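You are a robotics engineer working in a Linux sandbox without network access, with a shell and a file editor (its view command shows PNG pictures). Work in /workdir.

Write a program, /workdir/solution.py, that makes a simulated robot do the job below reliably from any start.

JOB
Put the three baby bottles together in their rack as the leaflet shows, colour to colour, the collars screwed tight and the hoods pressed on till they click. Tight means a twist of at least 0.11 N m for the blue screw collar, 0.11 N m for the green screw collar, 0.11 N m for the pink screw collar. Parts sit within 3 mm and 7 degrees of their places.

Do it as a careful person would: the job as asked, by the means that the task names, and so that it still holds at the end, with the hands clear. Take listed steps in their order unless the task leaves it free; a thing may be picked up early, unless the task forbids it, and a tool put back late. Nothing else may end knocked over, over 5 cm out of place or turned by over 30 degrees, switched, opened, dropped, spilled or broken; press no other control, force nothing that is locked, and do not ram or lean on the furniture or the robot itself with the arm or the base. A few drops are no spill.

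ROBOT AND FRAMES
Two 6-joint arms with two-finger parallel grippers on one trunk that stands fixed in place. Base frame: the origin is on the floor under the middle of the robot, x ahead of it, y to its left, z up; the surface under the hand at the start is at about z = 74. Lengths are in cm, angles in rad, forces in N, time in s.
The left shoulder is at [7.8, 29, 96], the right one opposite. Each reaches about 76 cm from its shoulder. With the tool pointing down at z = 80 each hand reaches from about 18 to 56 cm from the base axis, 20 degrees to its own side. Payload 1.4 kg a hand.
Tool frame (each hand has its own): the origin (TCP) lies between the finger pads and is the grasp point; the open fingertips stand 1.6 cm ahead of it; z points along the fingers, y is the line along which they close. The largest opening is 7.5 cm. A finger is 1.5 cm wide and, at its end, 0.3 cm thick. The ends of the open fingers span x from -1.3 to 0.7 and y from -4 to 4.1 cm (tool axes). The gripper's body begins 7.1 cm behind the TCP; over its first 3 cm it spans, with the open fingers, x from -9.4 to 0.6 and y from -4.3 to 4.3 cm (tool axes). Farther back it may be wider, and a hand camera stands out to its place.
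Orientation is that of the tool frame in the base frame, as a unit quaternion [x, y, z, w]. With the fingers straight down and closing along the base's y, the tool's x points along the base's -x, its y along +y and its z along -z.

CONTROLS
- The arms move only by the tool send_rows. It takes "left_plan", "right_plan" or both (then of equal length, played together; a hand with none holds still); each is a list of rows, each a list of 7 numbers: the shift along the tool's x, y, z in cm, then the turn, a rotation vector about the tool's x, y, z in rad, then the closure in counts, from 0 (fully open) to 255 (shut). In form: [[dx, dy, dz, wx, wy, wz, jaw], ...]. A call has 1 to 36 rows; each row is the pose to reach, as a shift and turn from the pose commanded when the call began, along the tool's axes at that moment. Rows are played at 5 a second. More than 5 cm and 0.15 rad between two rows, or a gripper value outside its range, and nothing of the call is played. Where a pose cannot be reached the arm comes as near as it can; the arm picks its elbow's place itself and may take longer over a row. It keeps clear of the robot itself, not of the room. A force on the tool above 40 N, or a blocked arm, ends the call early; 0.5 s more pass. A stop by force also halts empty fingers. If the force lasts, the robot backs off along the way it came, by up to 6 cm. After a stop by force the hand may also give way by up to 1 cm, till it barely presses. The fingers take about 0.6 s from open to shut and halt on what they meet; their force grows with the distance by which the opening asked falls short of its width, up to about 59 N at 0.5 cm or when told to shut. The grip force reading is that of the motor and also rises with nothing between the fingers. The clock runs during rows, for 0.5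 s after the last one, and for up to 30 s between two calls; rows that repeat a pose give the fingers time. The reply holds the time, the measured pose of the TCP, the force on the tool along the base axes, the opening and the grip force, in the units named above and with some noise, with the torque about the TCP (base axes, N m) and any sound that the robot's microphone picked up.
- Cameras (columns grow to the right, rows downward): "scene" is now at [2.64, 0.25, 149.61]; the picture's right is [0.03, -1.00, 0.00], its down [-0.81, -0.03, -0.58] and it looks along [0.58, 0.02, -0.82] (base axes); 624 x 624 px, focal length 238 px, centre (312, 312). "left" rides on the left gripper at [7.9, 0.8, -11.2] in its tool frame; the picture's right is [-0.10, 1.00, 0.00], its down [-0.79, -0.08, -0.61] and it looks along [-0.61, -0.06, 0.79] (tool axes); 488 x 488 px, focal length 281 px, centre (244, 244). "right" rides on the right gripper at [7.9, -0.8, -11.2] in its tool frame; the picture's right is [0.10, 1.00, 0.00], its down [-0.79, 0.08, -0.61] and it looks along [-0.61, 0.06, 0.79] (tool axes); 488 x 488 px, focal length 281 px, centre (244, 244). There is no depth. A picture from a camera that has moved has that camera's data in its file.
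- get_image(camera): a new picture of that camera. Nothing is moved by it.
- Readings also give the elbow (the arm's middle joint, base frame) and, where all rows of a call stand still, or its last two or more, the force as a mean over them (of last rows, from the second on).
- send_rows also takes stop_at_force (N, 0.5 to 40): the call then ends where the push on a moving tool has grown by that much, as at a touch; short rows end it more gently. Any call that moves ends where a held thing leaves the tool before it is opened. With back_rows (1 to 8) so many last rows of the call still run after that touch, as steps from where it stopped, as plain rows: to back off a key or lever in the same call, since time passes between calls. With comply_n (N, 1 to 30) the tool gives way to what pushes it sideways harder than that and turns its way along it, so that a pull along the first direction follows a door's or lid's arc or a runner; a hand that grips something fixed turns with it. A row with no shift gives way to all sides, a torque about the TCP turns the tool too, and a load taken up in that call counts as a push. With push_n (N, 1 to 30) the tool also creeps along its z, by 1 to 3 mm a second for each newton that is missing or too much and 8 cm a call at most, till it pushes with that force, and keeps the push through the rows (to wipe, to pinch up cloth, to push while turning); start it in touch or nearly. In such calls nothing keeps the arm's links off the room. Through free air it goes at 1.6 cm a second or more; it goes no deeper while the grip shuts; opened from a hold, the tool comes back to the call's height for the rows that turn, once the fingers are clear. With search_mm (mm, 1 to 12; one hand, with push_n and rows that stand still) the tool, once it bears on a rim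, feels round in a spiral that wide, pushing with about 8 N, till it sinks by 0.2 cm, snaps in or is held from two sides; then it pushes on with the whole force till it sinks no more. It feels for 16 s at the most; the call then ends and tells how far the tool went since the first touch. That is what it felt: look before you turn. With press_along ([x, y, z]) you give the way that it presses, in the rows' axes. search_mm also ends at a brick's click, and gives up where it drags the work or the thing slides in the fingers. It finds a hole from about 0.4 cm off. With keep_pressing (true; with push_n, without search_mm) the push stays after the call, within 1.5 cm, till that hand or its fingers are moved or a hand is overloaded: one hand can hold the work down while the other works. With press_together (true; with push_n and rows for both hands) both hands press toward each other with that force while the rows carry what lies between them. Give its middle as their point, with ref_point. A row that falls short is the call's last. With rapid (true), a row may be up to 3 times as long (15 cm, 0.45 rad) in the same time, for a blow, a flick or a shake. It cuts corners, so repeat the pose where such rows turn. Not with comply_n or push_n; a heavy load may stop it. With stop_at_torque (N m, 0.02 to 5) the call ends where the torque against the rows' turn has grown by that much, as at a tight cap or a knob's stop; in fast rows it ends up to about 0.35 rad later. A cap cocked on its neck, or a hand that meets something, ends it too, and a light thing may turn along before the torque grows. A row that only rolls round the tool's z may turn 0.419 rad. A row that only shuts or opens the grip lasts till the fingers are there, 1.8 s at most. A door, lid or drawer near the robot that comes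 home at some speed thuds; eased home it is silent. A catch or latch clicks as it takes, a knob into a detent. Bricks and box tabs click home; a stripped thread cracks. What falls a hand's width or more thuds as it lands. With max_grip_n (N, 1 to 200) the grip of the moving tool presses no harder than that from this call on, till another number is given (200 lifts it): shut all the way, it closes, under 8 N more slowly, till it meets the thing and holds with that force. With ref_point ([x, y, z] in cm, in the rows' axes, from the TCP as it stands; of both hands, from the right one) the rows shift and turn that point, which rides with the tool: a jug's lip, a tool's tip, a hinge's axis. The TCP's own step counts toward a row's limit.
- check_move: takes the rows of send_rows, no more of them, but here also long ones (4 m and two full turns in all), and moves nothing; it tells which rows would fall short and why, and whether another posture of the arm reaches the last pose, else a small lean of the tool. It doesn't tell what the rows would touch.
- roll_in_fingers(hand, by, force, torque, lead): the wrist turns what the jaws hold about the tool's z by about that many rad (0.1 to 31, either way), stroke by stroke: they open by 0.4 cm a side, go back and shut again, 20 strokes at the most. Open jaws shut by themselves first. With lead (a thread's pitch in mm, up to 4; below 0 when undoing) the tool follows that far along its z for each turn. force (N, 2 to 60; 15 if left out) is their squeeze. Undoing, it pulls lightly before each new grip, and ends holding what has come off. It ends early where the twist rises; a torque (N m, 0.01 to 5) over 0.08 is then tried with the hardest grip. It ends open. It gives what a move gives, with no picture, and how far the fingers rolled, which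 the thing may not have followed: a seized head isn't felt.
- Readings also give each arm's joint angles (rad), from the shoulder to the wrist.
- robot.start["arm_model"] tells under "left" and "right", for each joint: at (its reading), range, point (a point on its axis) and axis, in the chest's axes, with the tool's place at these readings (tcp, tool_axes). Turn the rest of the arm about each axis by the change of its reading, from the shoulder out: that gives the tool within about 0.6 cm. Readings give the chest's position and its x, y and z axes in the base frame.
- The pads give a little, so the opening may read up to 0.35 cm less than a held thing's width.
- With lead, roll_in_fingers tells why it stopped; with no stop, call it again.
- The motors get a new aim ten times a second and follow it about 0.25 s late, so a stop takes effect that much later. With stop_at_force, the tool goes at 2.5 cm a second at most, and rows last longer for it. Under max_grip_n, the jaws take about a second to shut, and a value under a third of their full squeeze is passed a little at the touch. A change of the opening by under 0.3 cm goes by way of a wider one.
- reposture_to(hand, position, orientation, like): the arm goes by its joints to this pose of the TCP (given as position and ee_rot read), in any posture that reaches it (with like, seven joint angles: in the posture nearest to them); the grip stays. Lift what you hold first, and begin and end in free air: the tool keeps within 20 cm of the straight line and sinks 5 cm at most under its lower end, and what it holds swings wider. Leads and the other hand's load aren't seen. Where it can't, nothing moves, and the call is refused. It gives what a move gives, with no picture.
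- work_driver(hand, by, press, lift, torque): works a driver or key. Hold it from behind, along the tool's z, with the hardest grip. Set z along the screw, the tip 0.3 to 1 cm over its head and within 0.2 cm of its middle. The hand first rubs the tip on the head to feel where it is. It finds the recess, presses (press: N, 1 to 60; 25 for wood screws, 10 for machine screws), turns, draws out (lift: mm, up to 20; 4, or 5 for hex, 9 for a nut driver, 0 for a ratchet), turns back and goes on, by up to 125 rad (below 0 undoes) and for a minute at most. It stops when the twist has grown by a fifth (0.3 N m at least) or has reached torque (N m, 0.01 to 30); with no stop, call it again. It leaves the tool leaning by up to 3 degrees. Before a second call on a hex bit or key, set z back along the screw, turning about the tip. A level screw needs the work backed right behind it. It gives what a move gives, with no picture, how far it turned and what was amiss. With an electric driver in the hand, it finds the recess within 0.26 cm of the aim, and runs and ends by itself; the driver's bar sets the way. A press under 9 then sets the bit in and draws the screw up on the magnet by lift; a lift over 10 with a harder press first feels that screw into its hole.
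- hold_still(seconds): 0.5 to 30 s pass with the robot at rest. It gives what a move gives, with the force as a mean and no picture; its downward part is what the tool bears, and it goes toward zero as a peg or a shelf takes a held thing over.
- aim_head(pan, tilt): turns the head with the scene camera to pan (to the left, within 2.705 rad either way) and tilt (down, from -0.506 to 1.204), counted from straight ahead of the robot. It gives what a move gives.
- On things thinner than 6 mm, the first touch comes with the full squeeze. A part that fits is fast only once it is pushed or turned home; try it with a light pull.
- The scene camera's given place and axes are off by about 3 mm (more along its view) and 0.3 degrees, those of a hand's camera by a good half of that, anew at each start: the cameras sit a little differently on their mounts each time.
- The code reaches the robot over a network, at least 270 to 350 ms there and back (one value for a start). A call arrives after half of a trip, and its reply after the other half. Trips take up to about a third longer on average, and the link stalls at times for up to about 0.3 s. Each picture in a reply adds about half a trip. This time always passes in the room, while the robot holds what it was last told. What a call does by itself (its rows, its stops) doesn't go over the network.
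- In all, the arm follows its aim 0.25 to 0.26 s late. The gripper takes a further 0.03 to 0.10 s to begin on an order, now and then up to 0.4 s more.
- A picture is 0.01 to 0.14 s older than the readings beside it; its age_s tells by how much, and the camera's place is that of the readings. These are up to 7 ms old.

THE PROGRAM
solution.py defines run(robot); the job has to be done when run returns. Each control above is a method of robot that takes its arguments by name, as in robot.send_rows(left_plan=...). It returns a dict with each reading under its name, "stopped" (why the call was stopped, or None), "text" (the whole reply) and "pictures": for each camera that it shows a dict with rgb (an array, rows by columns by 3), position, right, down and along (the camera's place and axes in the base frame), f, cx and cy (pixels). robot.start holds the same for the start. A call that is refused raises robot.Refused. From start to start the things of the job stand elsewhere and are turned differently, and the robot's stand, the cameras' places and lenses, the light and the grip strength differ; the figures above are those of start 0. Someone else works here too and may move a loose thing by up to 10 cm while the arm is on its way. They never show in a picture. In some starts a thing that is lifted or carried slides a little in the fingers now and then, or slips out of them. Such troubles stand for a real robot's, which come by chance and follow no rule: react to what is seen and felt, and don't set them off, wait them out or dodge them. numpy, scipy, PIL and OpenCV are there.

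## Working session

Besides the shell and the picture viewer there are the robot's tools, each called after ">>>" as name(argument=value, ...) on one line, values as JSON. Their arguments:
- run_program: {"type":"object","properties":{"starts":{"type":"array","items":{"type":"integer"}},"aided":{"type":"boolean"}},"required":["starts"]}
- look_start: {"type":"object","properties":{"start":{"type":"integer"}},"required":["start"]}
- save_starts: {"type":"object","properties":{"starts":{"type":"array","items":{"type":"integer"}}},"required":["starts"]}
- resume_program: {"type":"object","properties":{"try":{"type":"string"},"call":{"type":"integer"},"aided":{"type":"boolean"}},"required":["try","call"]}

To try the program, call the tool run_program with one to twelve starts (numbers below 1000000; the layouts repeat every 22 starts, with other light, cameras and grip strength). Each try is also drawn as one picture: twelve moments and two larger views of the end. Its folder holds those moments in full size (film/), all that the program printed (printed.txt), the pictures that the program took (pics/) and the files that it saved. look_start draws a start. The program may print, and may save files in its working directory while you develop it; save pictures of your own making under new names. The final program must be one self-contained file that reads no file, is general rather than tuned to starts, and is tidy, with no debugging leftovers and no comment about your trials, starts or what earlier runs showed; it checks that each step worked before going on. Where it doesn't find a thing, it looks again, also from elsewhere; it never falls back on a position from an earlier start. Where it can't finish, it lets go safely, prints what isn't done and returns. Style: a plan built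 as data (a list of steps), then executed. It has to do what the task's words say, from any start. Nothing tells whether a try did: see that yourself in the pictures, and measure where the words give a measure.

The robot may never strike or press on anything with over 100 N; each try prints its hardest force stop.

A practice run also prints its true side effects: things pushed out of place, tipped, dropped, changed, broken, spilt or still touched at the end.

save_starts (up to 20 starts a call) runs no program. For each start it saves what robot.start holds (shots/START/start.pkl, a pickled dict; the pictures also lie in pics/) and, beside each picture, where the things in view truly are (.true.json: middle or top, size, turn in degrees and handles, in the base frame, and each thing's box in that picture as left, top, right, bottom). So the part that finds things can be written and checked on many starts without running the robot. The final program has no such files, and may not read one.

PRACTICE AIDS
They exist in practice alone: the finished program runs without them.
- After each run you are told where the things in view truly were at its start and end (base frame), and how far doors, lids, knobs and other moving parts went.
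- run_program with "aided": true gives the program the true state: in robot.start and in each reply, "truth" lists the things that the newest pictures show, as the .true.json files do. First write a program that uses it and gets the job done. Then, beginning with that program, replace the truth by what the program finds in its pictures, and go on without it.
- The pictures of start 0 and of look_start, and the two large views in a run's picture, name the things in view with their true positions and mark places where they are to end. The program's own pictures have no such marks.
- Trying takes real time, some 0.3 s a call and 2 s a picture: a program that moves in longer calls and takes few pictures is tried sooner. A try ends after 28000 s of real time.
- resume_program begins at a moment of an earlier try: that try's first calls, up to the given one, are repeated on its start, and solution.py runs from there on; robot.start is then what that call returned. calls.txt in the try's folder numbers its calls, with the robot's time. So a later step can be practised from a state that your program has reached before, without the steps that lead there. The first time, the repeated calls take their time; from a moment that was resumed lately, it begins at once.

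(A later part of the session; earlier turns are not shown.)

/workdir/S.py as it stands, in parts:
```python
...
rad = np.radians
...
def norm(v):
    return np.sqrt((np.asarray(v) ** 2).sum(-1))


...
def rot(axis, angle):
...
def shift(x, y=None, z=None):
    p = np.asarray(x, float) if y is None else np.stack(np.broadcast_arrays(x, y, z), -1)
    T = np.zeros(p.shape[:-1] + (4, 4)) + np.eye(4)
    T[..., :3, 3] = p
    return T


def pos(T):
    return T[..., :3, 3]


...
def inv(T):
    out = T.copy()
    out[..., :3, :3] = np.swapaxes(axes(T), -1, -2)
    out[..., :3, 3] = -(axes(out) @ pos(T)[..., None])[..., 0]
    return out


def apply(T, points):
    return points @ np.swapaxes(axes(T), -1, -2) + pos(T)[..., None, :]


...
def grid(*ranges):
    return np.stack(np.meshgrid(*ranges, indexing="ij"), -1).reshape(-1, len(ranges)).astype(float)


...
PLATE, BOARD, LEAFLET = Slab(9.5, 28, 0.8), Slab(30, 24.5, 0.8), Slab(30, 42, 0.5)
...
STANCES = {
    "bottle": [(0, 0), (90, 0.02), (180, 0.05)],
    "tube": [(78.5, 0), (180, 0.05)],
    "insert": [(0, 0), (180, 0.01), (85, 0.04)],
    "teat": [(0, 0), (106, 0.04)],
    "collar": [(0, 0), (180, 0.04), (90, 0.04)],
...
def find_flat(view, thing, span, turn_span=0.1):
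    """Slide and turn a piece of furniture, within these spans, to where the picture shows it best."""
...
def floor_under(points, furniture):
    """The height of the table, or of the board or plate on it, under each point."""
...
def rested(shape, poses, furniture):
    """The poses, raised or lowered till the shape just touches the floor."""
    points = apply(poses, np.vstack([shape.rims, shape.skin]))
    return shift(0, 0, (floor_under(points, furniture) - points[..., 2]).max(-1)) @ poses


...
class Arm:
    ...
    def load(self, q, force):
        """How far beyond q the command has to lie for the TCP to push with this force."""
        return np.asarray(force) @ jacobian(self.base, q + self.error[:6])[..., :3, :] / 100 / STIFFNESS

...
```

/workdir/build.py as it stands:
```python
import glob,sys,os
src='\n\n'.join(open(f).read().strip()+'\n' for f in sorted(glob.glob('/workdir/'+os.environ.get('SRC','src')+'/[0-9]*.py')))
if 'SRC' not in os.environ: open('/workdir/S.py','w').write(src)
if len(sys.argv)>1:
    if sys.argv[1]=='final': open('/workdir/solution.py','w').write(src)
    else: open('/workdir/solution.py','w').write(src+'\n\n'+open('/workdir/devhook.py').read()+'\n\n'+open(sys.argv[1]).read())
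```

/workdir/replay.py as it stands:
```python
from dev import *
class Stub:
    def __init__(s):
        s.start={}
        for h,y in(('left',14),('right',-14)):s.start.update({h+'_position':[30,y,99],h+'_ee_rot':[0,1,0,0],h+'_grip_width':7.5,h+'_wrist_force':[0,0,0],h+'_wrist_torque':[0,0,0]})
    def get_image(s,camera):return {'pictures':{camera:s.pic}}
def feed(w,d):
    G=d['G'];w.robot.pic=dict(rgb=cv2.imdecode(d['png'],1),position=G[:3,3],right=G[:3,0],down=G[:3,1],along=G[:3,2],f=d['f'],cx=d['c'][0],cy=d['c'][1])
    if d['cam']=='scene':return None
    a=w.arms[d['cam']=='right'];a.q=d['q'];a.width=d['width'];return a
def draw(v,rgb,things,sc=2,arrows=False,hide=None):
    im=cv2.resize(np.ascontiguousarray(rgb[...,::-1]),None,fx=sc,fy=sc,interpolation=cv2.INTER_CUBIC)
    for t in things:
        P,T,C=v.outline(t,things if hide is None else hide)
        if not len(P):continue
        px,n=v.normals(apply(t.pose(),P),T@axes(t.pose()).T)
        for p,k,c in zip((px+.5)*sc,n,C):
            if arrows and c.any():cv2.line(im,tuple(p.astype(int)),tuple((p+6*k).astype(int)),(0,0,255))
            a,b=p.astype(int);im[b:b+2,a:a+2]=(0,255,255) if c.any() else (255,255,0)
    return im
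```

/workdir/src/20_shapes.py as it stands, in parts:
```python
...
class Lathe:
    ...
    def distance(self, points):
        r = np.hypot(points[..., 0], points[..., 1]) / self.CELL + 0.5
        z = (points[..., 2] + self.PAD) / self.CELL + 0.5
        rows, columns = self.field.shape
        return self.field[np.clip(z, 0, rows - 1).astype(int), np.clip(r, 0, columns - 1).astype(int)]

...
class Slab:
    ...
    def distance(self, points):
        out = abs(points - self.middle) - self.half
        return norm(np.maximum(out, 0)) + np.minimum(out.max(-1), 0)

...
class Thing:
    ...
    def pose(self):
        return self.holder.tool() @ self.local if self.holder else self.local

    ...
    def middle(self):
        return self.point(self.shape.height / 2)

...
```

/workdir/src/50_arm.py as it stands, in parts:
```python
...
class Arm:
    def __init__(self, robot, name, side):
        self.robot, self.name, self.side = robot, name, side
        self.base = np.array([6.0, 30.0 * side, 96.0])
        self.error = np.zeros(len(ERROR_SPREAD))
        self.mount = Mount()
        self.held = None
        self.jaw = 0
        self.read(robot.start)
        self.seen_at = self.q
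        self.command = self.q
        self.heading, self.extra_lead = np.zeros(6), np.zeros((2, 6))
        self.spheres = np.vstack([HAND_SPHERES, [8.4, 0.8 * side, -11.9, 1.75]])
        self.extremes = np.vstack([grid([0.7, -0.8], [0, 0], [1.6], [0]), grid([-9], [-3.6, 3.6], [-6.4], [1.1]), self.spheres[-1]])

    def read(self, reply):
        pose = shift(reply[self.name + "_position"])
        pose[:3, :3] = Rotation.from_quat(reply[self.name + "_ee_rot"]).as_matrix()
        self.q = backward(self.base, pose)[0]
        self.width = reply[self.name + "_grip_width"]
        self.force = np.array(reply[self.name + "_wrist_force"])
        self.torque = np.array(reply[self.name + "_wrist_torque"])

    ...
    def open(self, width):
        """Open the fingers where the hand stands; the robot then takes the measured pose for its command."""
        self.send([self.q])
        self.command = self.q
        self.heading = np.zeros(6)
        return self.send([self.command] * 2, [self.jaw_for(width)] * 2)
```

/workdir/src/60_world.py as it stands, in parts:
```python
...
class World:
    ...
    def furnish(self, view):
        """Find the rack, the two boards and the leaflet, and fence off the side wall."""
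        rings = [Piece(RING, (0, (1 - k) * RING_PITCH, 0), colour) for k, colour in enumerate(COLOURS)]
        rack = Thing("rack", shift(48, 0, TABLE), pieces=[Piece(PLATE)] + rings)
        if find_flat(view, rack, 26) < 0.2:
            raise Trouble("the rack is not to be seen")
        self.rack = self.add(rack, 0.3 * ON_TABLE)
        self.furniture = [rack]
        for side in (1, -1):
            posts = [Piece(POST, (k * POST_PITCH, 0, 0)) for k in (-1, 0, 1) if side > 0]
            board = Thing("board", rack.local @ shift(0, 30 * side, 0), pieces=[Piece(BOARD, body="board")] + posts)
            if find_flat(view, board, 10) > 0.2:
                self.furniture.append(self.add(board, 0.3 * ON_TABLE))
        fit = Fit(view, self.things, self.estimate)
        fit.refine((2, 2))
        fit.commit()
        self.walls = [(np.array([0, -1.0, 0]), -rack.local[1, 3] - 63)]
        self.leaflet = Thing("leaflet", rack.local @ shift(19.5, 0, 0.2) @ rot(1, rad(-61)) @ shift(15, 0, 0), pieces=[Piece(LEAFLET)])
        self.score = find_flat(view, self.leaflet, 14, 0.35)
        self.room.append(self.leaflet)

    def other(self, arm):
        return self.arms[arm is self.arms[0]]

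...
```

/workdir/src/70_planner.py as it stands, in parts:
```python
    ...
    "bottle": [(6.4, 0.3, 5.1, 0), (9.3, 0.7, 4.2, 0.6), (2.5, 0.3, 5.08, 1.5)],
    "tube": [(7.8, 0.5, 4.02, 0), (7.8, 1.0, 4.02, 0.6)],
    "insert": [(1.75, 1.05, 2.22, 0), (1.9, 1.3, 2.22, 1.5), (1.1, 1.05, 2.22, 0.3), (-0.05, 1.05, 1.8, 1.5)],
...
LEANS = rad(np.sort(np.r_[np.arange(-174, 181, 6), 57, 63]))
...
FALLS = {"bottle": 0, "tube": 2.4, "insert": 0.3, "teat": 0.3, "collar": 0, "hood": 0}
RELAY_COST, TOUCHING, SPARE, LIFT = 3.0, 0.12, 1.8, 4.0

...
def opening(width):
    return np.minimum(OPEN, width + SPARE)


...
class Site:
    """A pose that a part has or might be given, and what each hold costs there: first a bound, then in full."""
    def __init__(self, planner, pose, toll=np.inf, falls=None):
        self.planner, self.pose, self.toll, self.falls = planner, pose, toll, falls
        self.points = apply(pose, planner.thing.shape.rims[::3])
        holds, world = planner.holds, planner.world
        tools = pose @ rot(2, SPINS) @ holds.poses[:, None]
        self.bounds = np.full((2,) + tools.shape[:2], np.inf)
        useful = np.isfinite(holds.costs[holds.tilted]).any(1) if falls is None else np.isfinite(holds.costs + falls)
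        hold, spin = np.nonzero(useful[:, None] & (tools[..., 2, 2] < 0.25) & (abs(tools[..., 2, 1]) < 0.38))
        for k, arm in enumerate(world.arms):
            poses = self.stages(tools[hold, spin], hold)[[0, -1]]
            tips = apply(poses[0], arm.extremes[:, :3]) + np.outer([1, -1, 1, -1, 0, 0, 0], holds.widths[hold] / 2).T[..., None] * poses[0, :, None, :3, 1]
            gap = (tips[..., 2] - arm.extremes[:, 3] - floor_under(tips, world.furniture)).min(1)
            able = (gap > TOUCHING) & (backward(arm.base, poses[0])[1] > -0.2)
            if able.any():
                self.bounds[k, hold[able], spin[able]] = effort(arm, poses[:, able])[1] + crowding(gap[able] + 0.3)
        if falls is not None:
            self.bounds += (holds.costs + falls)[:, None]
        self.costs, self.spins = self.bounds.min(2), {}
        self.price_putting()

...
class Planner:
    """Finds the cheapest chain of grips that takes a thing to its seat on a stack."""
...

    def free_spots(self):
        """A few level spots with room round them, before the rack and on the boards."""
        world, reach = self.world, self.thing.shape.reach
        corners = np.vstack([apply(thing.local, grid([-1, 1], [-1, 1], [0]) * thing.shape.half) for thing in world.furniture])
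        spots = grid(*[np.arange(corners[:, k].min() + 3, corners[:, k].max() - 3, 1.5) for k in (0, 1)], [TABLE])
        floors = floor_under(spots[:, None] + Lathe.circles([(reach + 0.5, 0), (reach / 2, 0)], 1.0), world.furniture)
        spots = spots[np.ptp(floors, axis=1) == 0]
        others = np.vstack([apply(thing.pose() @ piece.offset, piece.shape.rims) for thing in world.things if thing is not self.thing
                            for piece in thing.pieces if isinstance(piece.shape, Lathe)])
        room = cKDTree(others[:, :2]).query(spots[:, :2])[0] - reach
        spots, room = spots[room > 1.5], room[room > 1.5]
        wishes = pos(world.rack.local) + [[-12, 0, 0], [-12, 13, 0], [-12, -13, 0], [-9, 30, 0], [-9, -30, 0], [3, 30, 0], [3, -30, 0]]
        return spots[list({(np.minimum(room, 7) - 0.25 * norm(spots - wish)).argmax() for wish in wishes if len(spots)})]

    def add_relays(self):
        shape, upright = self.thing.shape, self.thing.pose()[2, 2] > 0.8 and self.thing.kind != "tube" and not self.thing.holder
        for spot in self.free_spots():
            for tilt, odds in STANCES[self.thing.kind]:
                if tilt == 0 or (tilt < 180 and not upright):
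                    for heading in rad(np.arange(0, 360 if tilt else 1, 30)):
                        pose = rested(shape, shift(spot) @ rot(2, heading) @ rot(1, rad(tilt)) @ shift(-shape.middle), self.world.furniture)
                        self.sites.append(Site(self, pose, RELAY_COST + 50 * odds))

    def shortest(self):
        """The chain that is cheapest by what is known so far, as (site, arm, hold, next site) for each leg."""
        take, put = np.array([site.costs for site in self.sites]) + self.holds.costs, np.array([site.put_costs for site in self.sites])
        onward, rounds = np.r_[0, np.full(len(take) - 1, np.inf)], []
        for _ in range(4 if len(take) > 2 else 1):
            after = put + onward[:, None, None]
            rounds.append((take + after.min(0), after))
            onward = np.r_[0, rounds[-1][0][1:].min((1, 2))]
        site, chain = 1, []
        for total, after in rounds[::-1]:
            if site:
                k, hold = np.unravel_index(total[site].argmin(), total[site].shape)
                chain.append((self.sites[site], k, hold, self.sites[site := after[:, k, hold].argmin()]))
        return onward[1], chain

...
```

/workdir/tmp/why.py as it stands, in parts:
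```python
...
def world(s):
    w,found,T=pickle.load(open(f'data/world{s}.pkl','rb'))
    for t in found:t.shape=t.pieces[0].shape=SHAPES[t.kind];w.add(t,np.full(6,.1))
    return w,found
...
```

View /workdir/tmp/m.png

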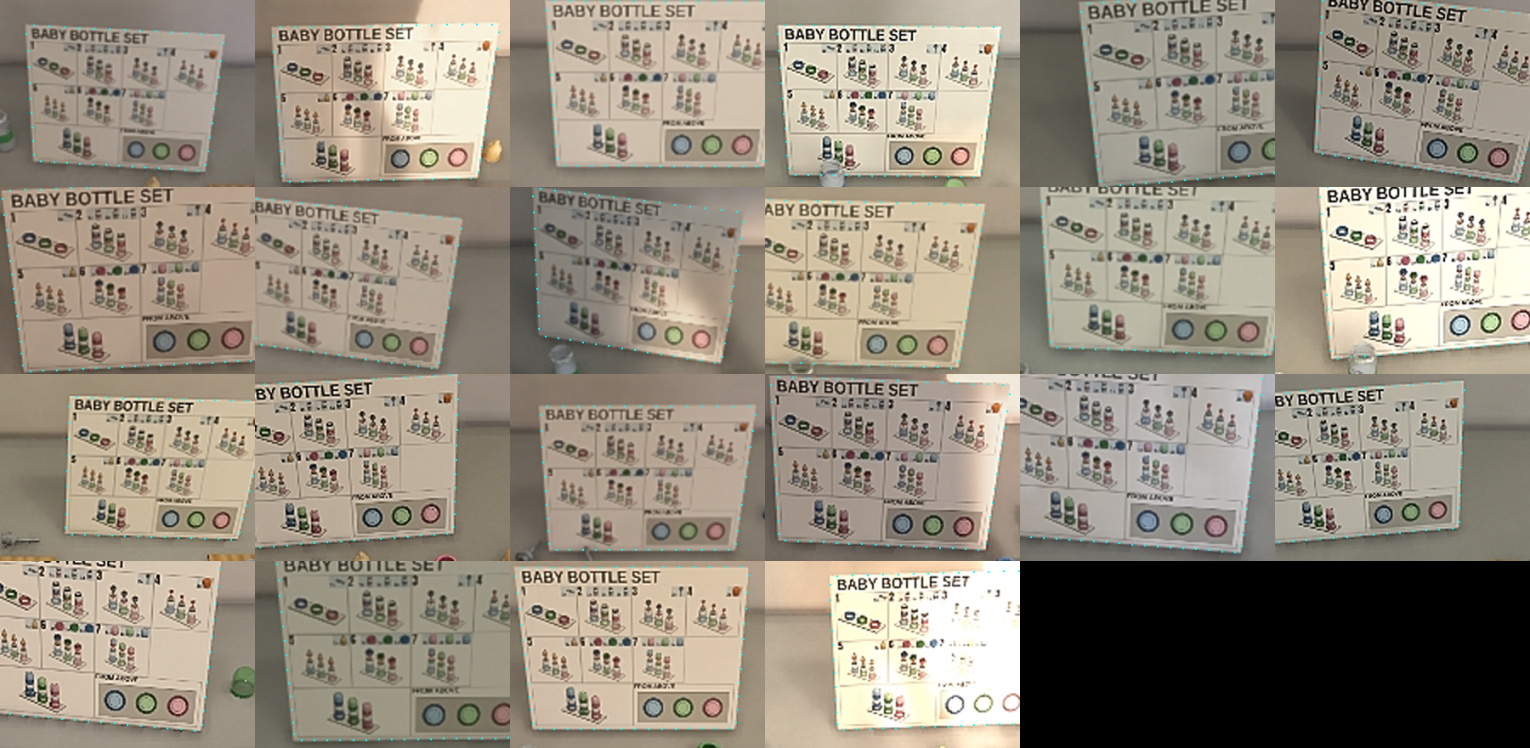

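```bash
cd /workdir && python3 - <<'E'
p='/workdir/src/60_world.py';s=open(p).read()
s=s.replace("self.score = find_flat","find_flat").replace("find_flat(view, self.leaflet, 14, 0.35)","find_flat(view, self.leaflet, 18, 0.35)")
open(p,'w').write(s)
p='/workdir/src/70_planner.py';s=open(p).read()
s=s.replace('"tube": [(7.8, 0.5, 4.02, 0), (7.8, 1.0, 4.02, 0.6)],','"tube": [(7.8, 0.5, 4.02, 0), (7.8, 1.0, 4.02, 0.6), (4.2, 0.9, 0.82, 1.5), (4.2, 1.3, 0.82, 2.5), (2.4, 1.2, 0.82, 3)],')
s=s.replace("0.12, 1.8, 4.0","0.12, 1.2, 4.0")
s=s.replace("(abs(tools[..., 2, 1]) < 0.38))","(abs(tools[..., 2, 1]) < 0.8))")
s=s.replace("""            tips = apply(poses[0], arm.extremes[:, :3]) + np.outer([1, -1, 1, -1, 0, 0, 0], holds.widths[hold] / 2).T[..., None] * poses[0, :, None, :3, 1]
""","""            spread = np.outer(opening(holds.widths[hold]) / 2, np.sign(arm.extremes[:, 1]) * (arm.extremes[:, 2] > 0))
            tips = apply(poses[0], arm.extremes[:, :3] + spread[..., None] * [0, 1, 0])
""")
open(p,'w').write(s)
p='/workdir/src/50_arm.py';s=open(p).read()
s=s.replace("grid([0.7, -0.8], [0, 0], [1.6], [0])","grid([0.7, -0.8], [-0.38, 0.38], [1.6], [0])")
open(p,'w').write(s)
E
cat > tmp/plall.sh <<'E'
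python3 build.py; (python3 tmp/pl.py $(seq 0 2 21) > tmp/a.txt 2>&1 & python3 tmp/pl.py $(seq 1 2 21) > tmp/b.txt 2>&1; wait); cat tmp/a.txt tmp/b.txt | paste -sd' ' | sed 's/ \([0-9]\+\)    \([0-9]\+s\)/\n\1 \2/g; s/    / | /g'
E
bash tmp/plall.sh; cat > tmp/w2.py <<'E'
from why import *
w,found=world(20);t=[t for t in found if t.kind=='bottle' and t.colour=='pink'][0]
P=Planner(w,t,shift(pos(w.rack.local)+[0,-9.3,.8]),[]);print(P.free_spots());P.add_relays();print(len(P.sites));print(P.shortest()[0])
n=len(LEANS)
def rng(c):return [(k,p,np.degrees(LEANS[np.isfinite(c[k,p*n:p*n+n])]).round().astype(int).tolist()) for k in(0,1) for p in range(3) if np.isfinite(c[k,p*n:p*n+n]).any()]
print(rng(P.sites[0].costs))
for s in P.sites[2:16]:print(pos(s.pose),s.pose[:3,2],[(k,p,l[0],l[-1],len(l)) for k,p,l in rng(s.costs+P.holds.costs) if p!=1])
E
python3 tmp/w2.py
```

```text
0 | 7s | pink hood[ 75 -56]t0>p 11/10.2 [r63d4 r18] 0s
2 6s | green hood[ 79 -35]t0>g 12/11.5 [r60d4 r30] 0s
4 7s
6 16s | tube[22 25]t85>b inf/9.4 [l-96d0.6 r78f1.0] 4s
8 5s
10 14s | tube[26 21]t81>g inf/6.4 [l-96d0.6 l72f1.1] 3s
12 9s | blue bottle[72 21]t91>b inf/inf [] 0s | tube[69 10]t78>p inf/10.3 [l-72d2.5 l72f1.1] 2s
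14 8s
16 7s
18 8s | green hood[ 81 -21]t0>g inf/inf [] 1s
20 6s | pink bottle[72 38]t90>p inf/inf [] 1s
1 5s | NONE tube
3 8s
5 8s | tube[66 39]t79>g inf/8.5 [l-72d2.5 r78f1.0] 1s | green hood[ 76 -54]t0>g 12/10.7 [r63d4 r24] 1s
7 13s | green bottle[72 37]t90>g inf/inf [] 0s | tube[60 15]t84>g 10/5.7 [l108 l78f1.0] 2s | insert[63 45]t177>g inf/13.3 [l156d1.5 l84] 2s | green collar[ 79 -45]t0>g inf/inf [] 1s
9 10s
11 11s | blue bottle[67 19]t90>b inf/5.9 [l126 r66] 1s | insert[29 36]t180>p inf/11.9 [l156d1.5 l84] 2s
13 14s | tube[42 29]t79>b 8/7.6 [l-78d1.5 r78f1.0] 3s | tube[59 14]t86>p inf/5.7 [l114 l78f1.0] 2s
15 8s | green bottle[72 28]t90>g inf/9.4 [l138d1.5 r72] 0s
17 10s | pink bottle[33 42]t91>p inf/5.1 [l90 r-48] 2s
19 6s | blue hood[ 79 -39]t0>b 12/11.3 [r63d4 l18] 1s
21 9s | tube[52 20]t79>g inf/9.0 [l-78d1.5 r78f1.0] 2s
[[ 56.2  -28.15  74.  ]
 [ 56.2  -26.65  74.  ]]
28
10.55260485399389
[(0, 0, [-60, -54, -48, -42, -36, -30, 30, 36, 42, 48, 54, 57, 60, 63, 66, 72]), (0, 1, [-54, -48, -42, -36, -30, 30, 36, 42, 48, 54, 57, 60, 63, 66, 72, 78, 84]), (0, 2, [-42]), (1, 0, [-66, -60, -54, -48, -42, -36, -30, -24, -18, -12, -6, 0, 12, 18, 24, 30, 36, 42, 48, 54, 57, 60, 63, 66, 72]), (1, 1, [-54, -48, -42, -36, -30, -24, -18, -12, -6, 18, 24, 30, 36, 42, 48, 54, 57, 60, 63, 66, 72, 78, 84]), (1, 2, [-42])]
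[ 56.2  -28.15  74.8 ] [0. 0. 1.] [(1, 0, -60, 72, 24), (1, 2, -42, -42, 1)]
[ 51.3  -28.15  77.35] [1. 0. 0.] [(1, 0, 102, 138, 7), (1, 2, 96, 150, 10)]
[ 51.95 -30.6   77.35] [0.87 0.5  0.  ] [(1, 0, 84, 138, 10), (1, 2, 78, 150, 13)]
[ 53.75 -32.39  77.35] [0.5  0.87 0.  ] [(1, 0, -114, 138, 17), (1, 2, -132, 156, 23)]
[ 56.2  -33.05  77.35] [0. 1. 0.] [(1, 0, -114, 138, 30), (1, 2, -132, 138, 29)]
[ 58.65 -32.39  77.35] [-0.5   0.87  0.  ] [(1, 0, -114, 96, 26), (1, 2, -120, 84, 19)]
[ 60.44 -30.6   77.35] [-0.87  0.5   0.  ] [(1, 0, -102, -30, 13), (1, 2, -96, -42, 10)]
[ 61.1  -28.15  77.35] [-1.  0.  0.] [(1, 0, -84, -30, 10), (1, 2, -78, -42, 7)]
[ 60.44 -25.7   77.35] [-0.87 -0.5   0.  ] [(1, 0, -96, -30, 12), (1, 2, -90, -42, 9)]
[ 58.65 -23.91  77.35] [-0.5  -0.87  0.  ] [(1, 0, -114, 78, 24), (1, 2, -120, 72, 17)]
[ 56.2  -23.25  77.35] [-0. -1.  0.] [(0, 2, 144, 156, 3), (1, 0, -114, 132, 30), (1, 2, -132, 126, 28)]
[ 53.75 -23.91  77.35] [ 0.5  -0.87  0.  ] [(0, 2, 156, 156, 1), (1, 0, -114, 138, 21), (1, 2, -132, 150, 26)]
[ 51.95 -25.7   77.35] [ 0.87 -0.5   0.  ] [(1, 0, 84, 138, 10), (1, 2, 78, 150, 13)]
[ 56.2  -26.65  74.8 ] [0. 0. 1.] [(1, 0, -60, 72, 24), (1, 2, -42, -42, 1)]
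```

```bash
cd /workdir && python3 - <<'E'
p='/workdir/src/70_planner.py';s=open(p).read()
a=s.index('    def free_spots');b=s.index('    def shortest')
s=s[:a]+'''    def add_relays(self):
        """For each way in which the thing could be laid down, add a few level spots with room round them."""
        world, thing, shape = self.world, self.thing, self.thing.shape
        spots = world.spots(1.5, margin=-4)
        others = cKDTree(np.vstack([apply(other.pose() @ piece.offset, piece.shape.rims)[:, :2] for other in world.things
                                    if other is not thing for piece in other.pieces if isinstance(piece.shape, Lathe)]))
        wishes = np.vstack([pos(world.rack.local) + grid([-12], [0, 13, -13, 30, -30], [0]), pos(world.rack.local) + grid([4], [30, -30], [0]),
                            thing.middle()])
        stands = thing.pose()[2, 2] > 0.8 and thing.kind != "tube" and not thing.holder
        for tilt, odds in STANCES[thing.kind]:
            if tilt == 180 or (tilt and stands):
                continue
            for heading in rad(np.arange(0, 360 if tilt else 1, 30)):
                attitude = rot(2, heading) @ rot(1, rad(tilt)) @ shift(-shape.middle)
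                foot = spots[:, None] + apply(attitude, shape.rims[::1 + len(shape.rims) // 30]) * [1.15, 1.15, 0]
                level = np.flatnonzero(np.ptp(floor_under(foot, world.furniture), axis=1) == 0)
                room = np.minimum(others.query(foot[level, :, :2])[0], world.leaflet.distance(foot[level])).min(1)
                worth = np.where(room > 1.5, np.minimum(room, 7), -np.inf) - 0.3 * norm(spots[level] - wishes[:, None])
                for best in set(worth.argmax(1)) if np.isfinite(worth).any() else ():
                    self.sites.append(Site(self, rested(shape, shift(spots[level[best]]) @ attitude, world.furniture), RELAY_COST + 50 * odds))

'''+s[b:]
open(p,'w').write(s)
p='/workdir/src/60_world.py';s=open(p).read()
s=s.replace('''    def other(self, arm):''','''    def spots(self, step, margin=0):
        """Points all over the table round the furniture, but for those behind the leaflet."""
        spots = apply(self.rack.local, grid(np.arange(-24 - 2 * margin, 35 + margin, step), np.arange(-62 - 4 * margin, 62 + 3 * margin, step), [0]))
        behind = apply(inv(self.leaflet.local), spots)
        return spots[(behind[:, 0] < -LEAFLET.half[0] - 0.5) | (abs(behind[:, 1]) > LEAFLET.half[1] + 1)]

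    def other(self, arm):''')
open(p,'w').write(s)
E
bash tmp/plall.sh; python3 - <<'E'
from replay import *
P=[]
for s in range(22):
    w,found,T=pickle.load(open(f'/workdir/data/world{s}.pkl','rb'));P+=[apply(inv(w.rack.local),t.middle()[None])[0] for t in found]
P=np.array(P);print(P.min(0),P.max(0));print(np.sort(P[:,1])[:8],np.sort(P[:,1])[-8:],np.sort(P[:,0])[-8:])
E
```

```text
0 | 7s | pink hood[ 75 -56]t0>p 11/10.2 [r63d4 r18] 1s
2 6s | green hood[ 79 -35]t0>g 12/11.5 [r60d4 r30] 1s
4 7s
6 14s | tube[22 25]t85>b inf/9.4 [l-96d0.6 r78f1.0] 4s
8 6s
10 14s | tube[26 21]t81>g inf/6.5 [l-96d0.6 l54f1.4] 4s
12 10s | blue bottle[72 21]t91>b inf/7.5 [l138d1.5 r63] 2s | tube[69 10]t78>p inf/10.0 [l-72d2.5 r78f1.0] 3s
14 7s
16 6s
18 6s | green hood[ 81 -21]t0>g inf/inf [] 1s
20 6s | pink bottle[72 38]t90>p inf/6.3 [l138 l66] 2s
1 5s | NONE tube
3 8s
5 9s | tube[66 39]t79>g inf/8.4 [l-72d2.5 r78f1.0] 3s | green hood[ 76 -54]t0>g 12/10.8 [r63d4 r24] 0s
7 14s | green bottle[72 37]t90>g inf/6.8 [l138 r63] 2s | tube[60 15]t84>g 10/5.6 [l108 l63f1.3] 3s | insert[63 45]t177>g inf/13.3 [l156d1.5 l84] 3s | green collar[ 79 -45]t0>g inf/inf [] 1s
9 10s
11 12s | blue bottle[67 19]t90>b inf/5.7 [l126 r63] 2s | insert[29 36]t180>p inf/12.4 [l156d1.5 l84] 3s
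13 14s | tube[42 29]t79>b 8/7.7 [l-78d1.5 r72f1.1] 3s | tube[59 14]t86>p inf/5.5 [l114 l54f1.4] 3s
15 9s | green bottle[72 28]t90>g inf/6.4 [l138 l63] 2s
17 9s | pink bottle[33 42]t91>p inf/4.9 [l90 l63] 2s
19 5s | blue hood[ 79 -39]t0>b 12/11.1 [r63d4 l18] 0s
21 11s | tube[52 20]t79>g inf/9.1 [l-78d2.5 r78f1.0] 3s
[-21.61 -57.85   0.85] [29.64 57.22  5.86]
[-57.85 -56.81 -55.52 -54.95 -53.35 -53.23 -51.69 -51.49] [54.27 54.84 55.96 56.   56.09 56.4  56.94 57.22] [26.02 26.55 27.52 27.66 27.7  27.78 27.8  29.64]
```

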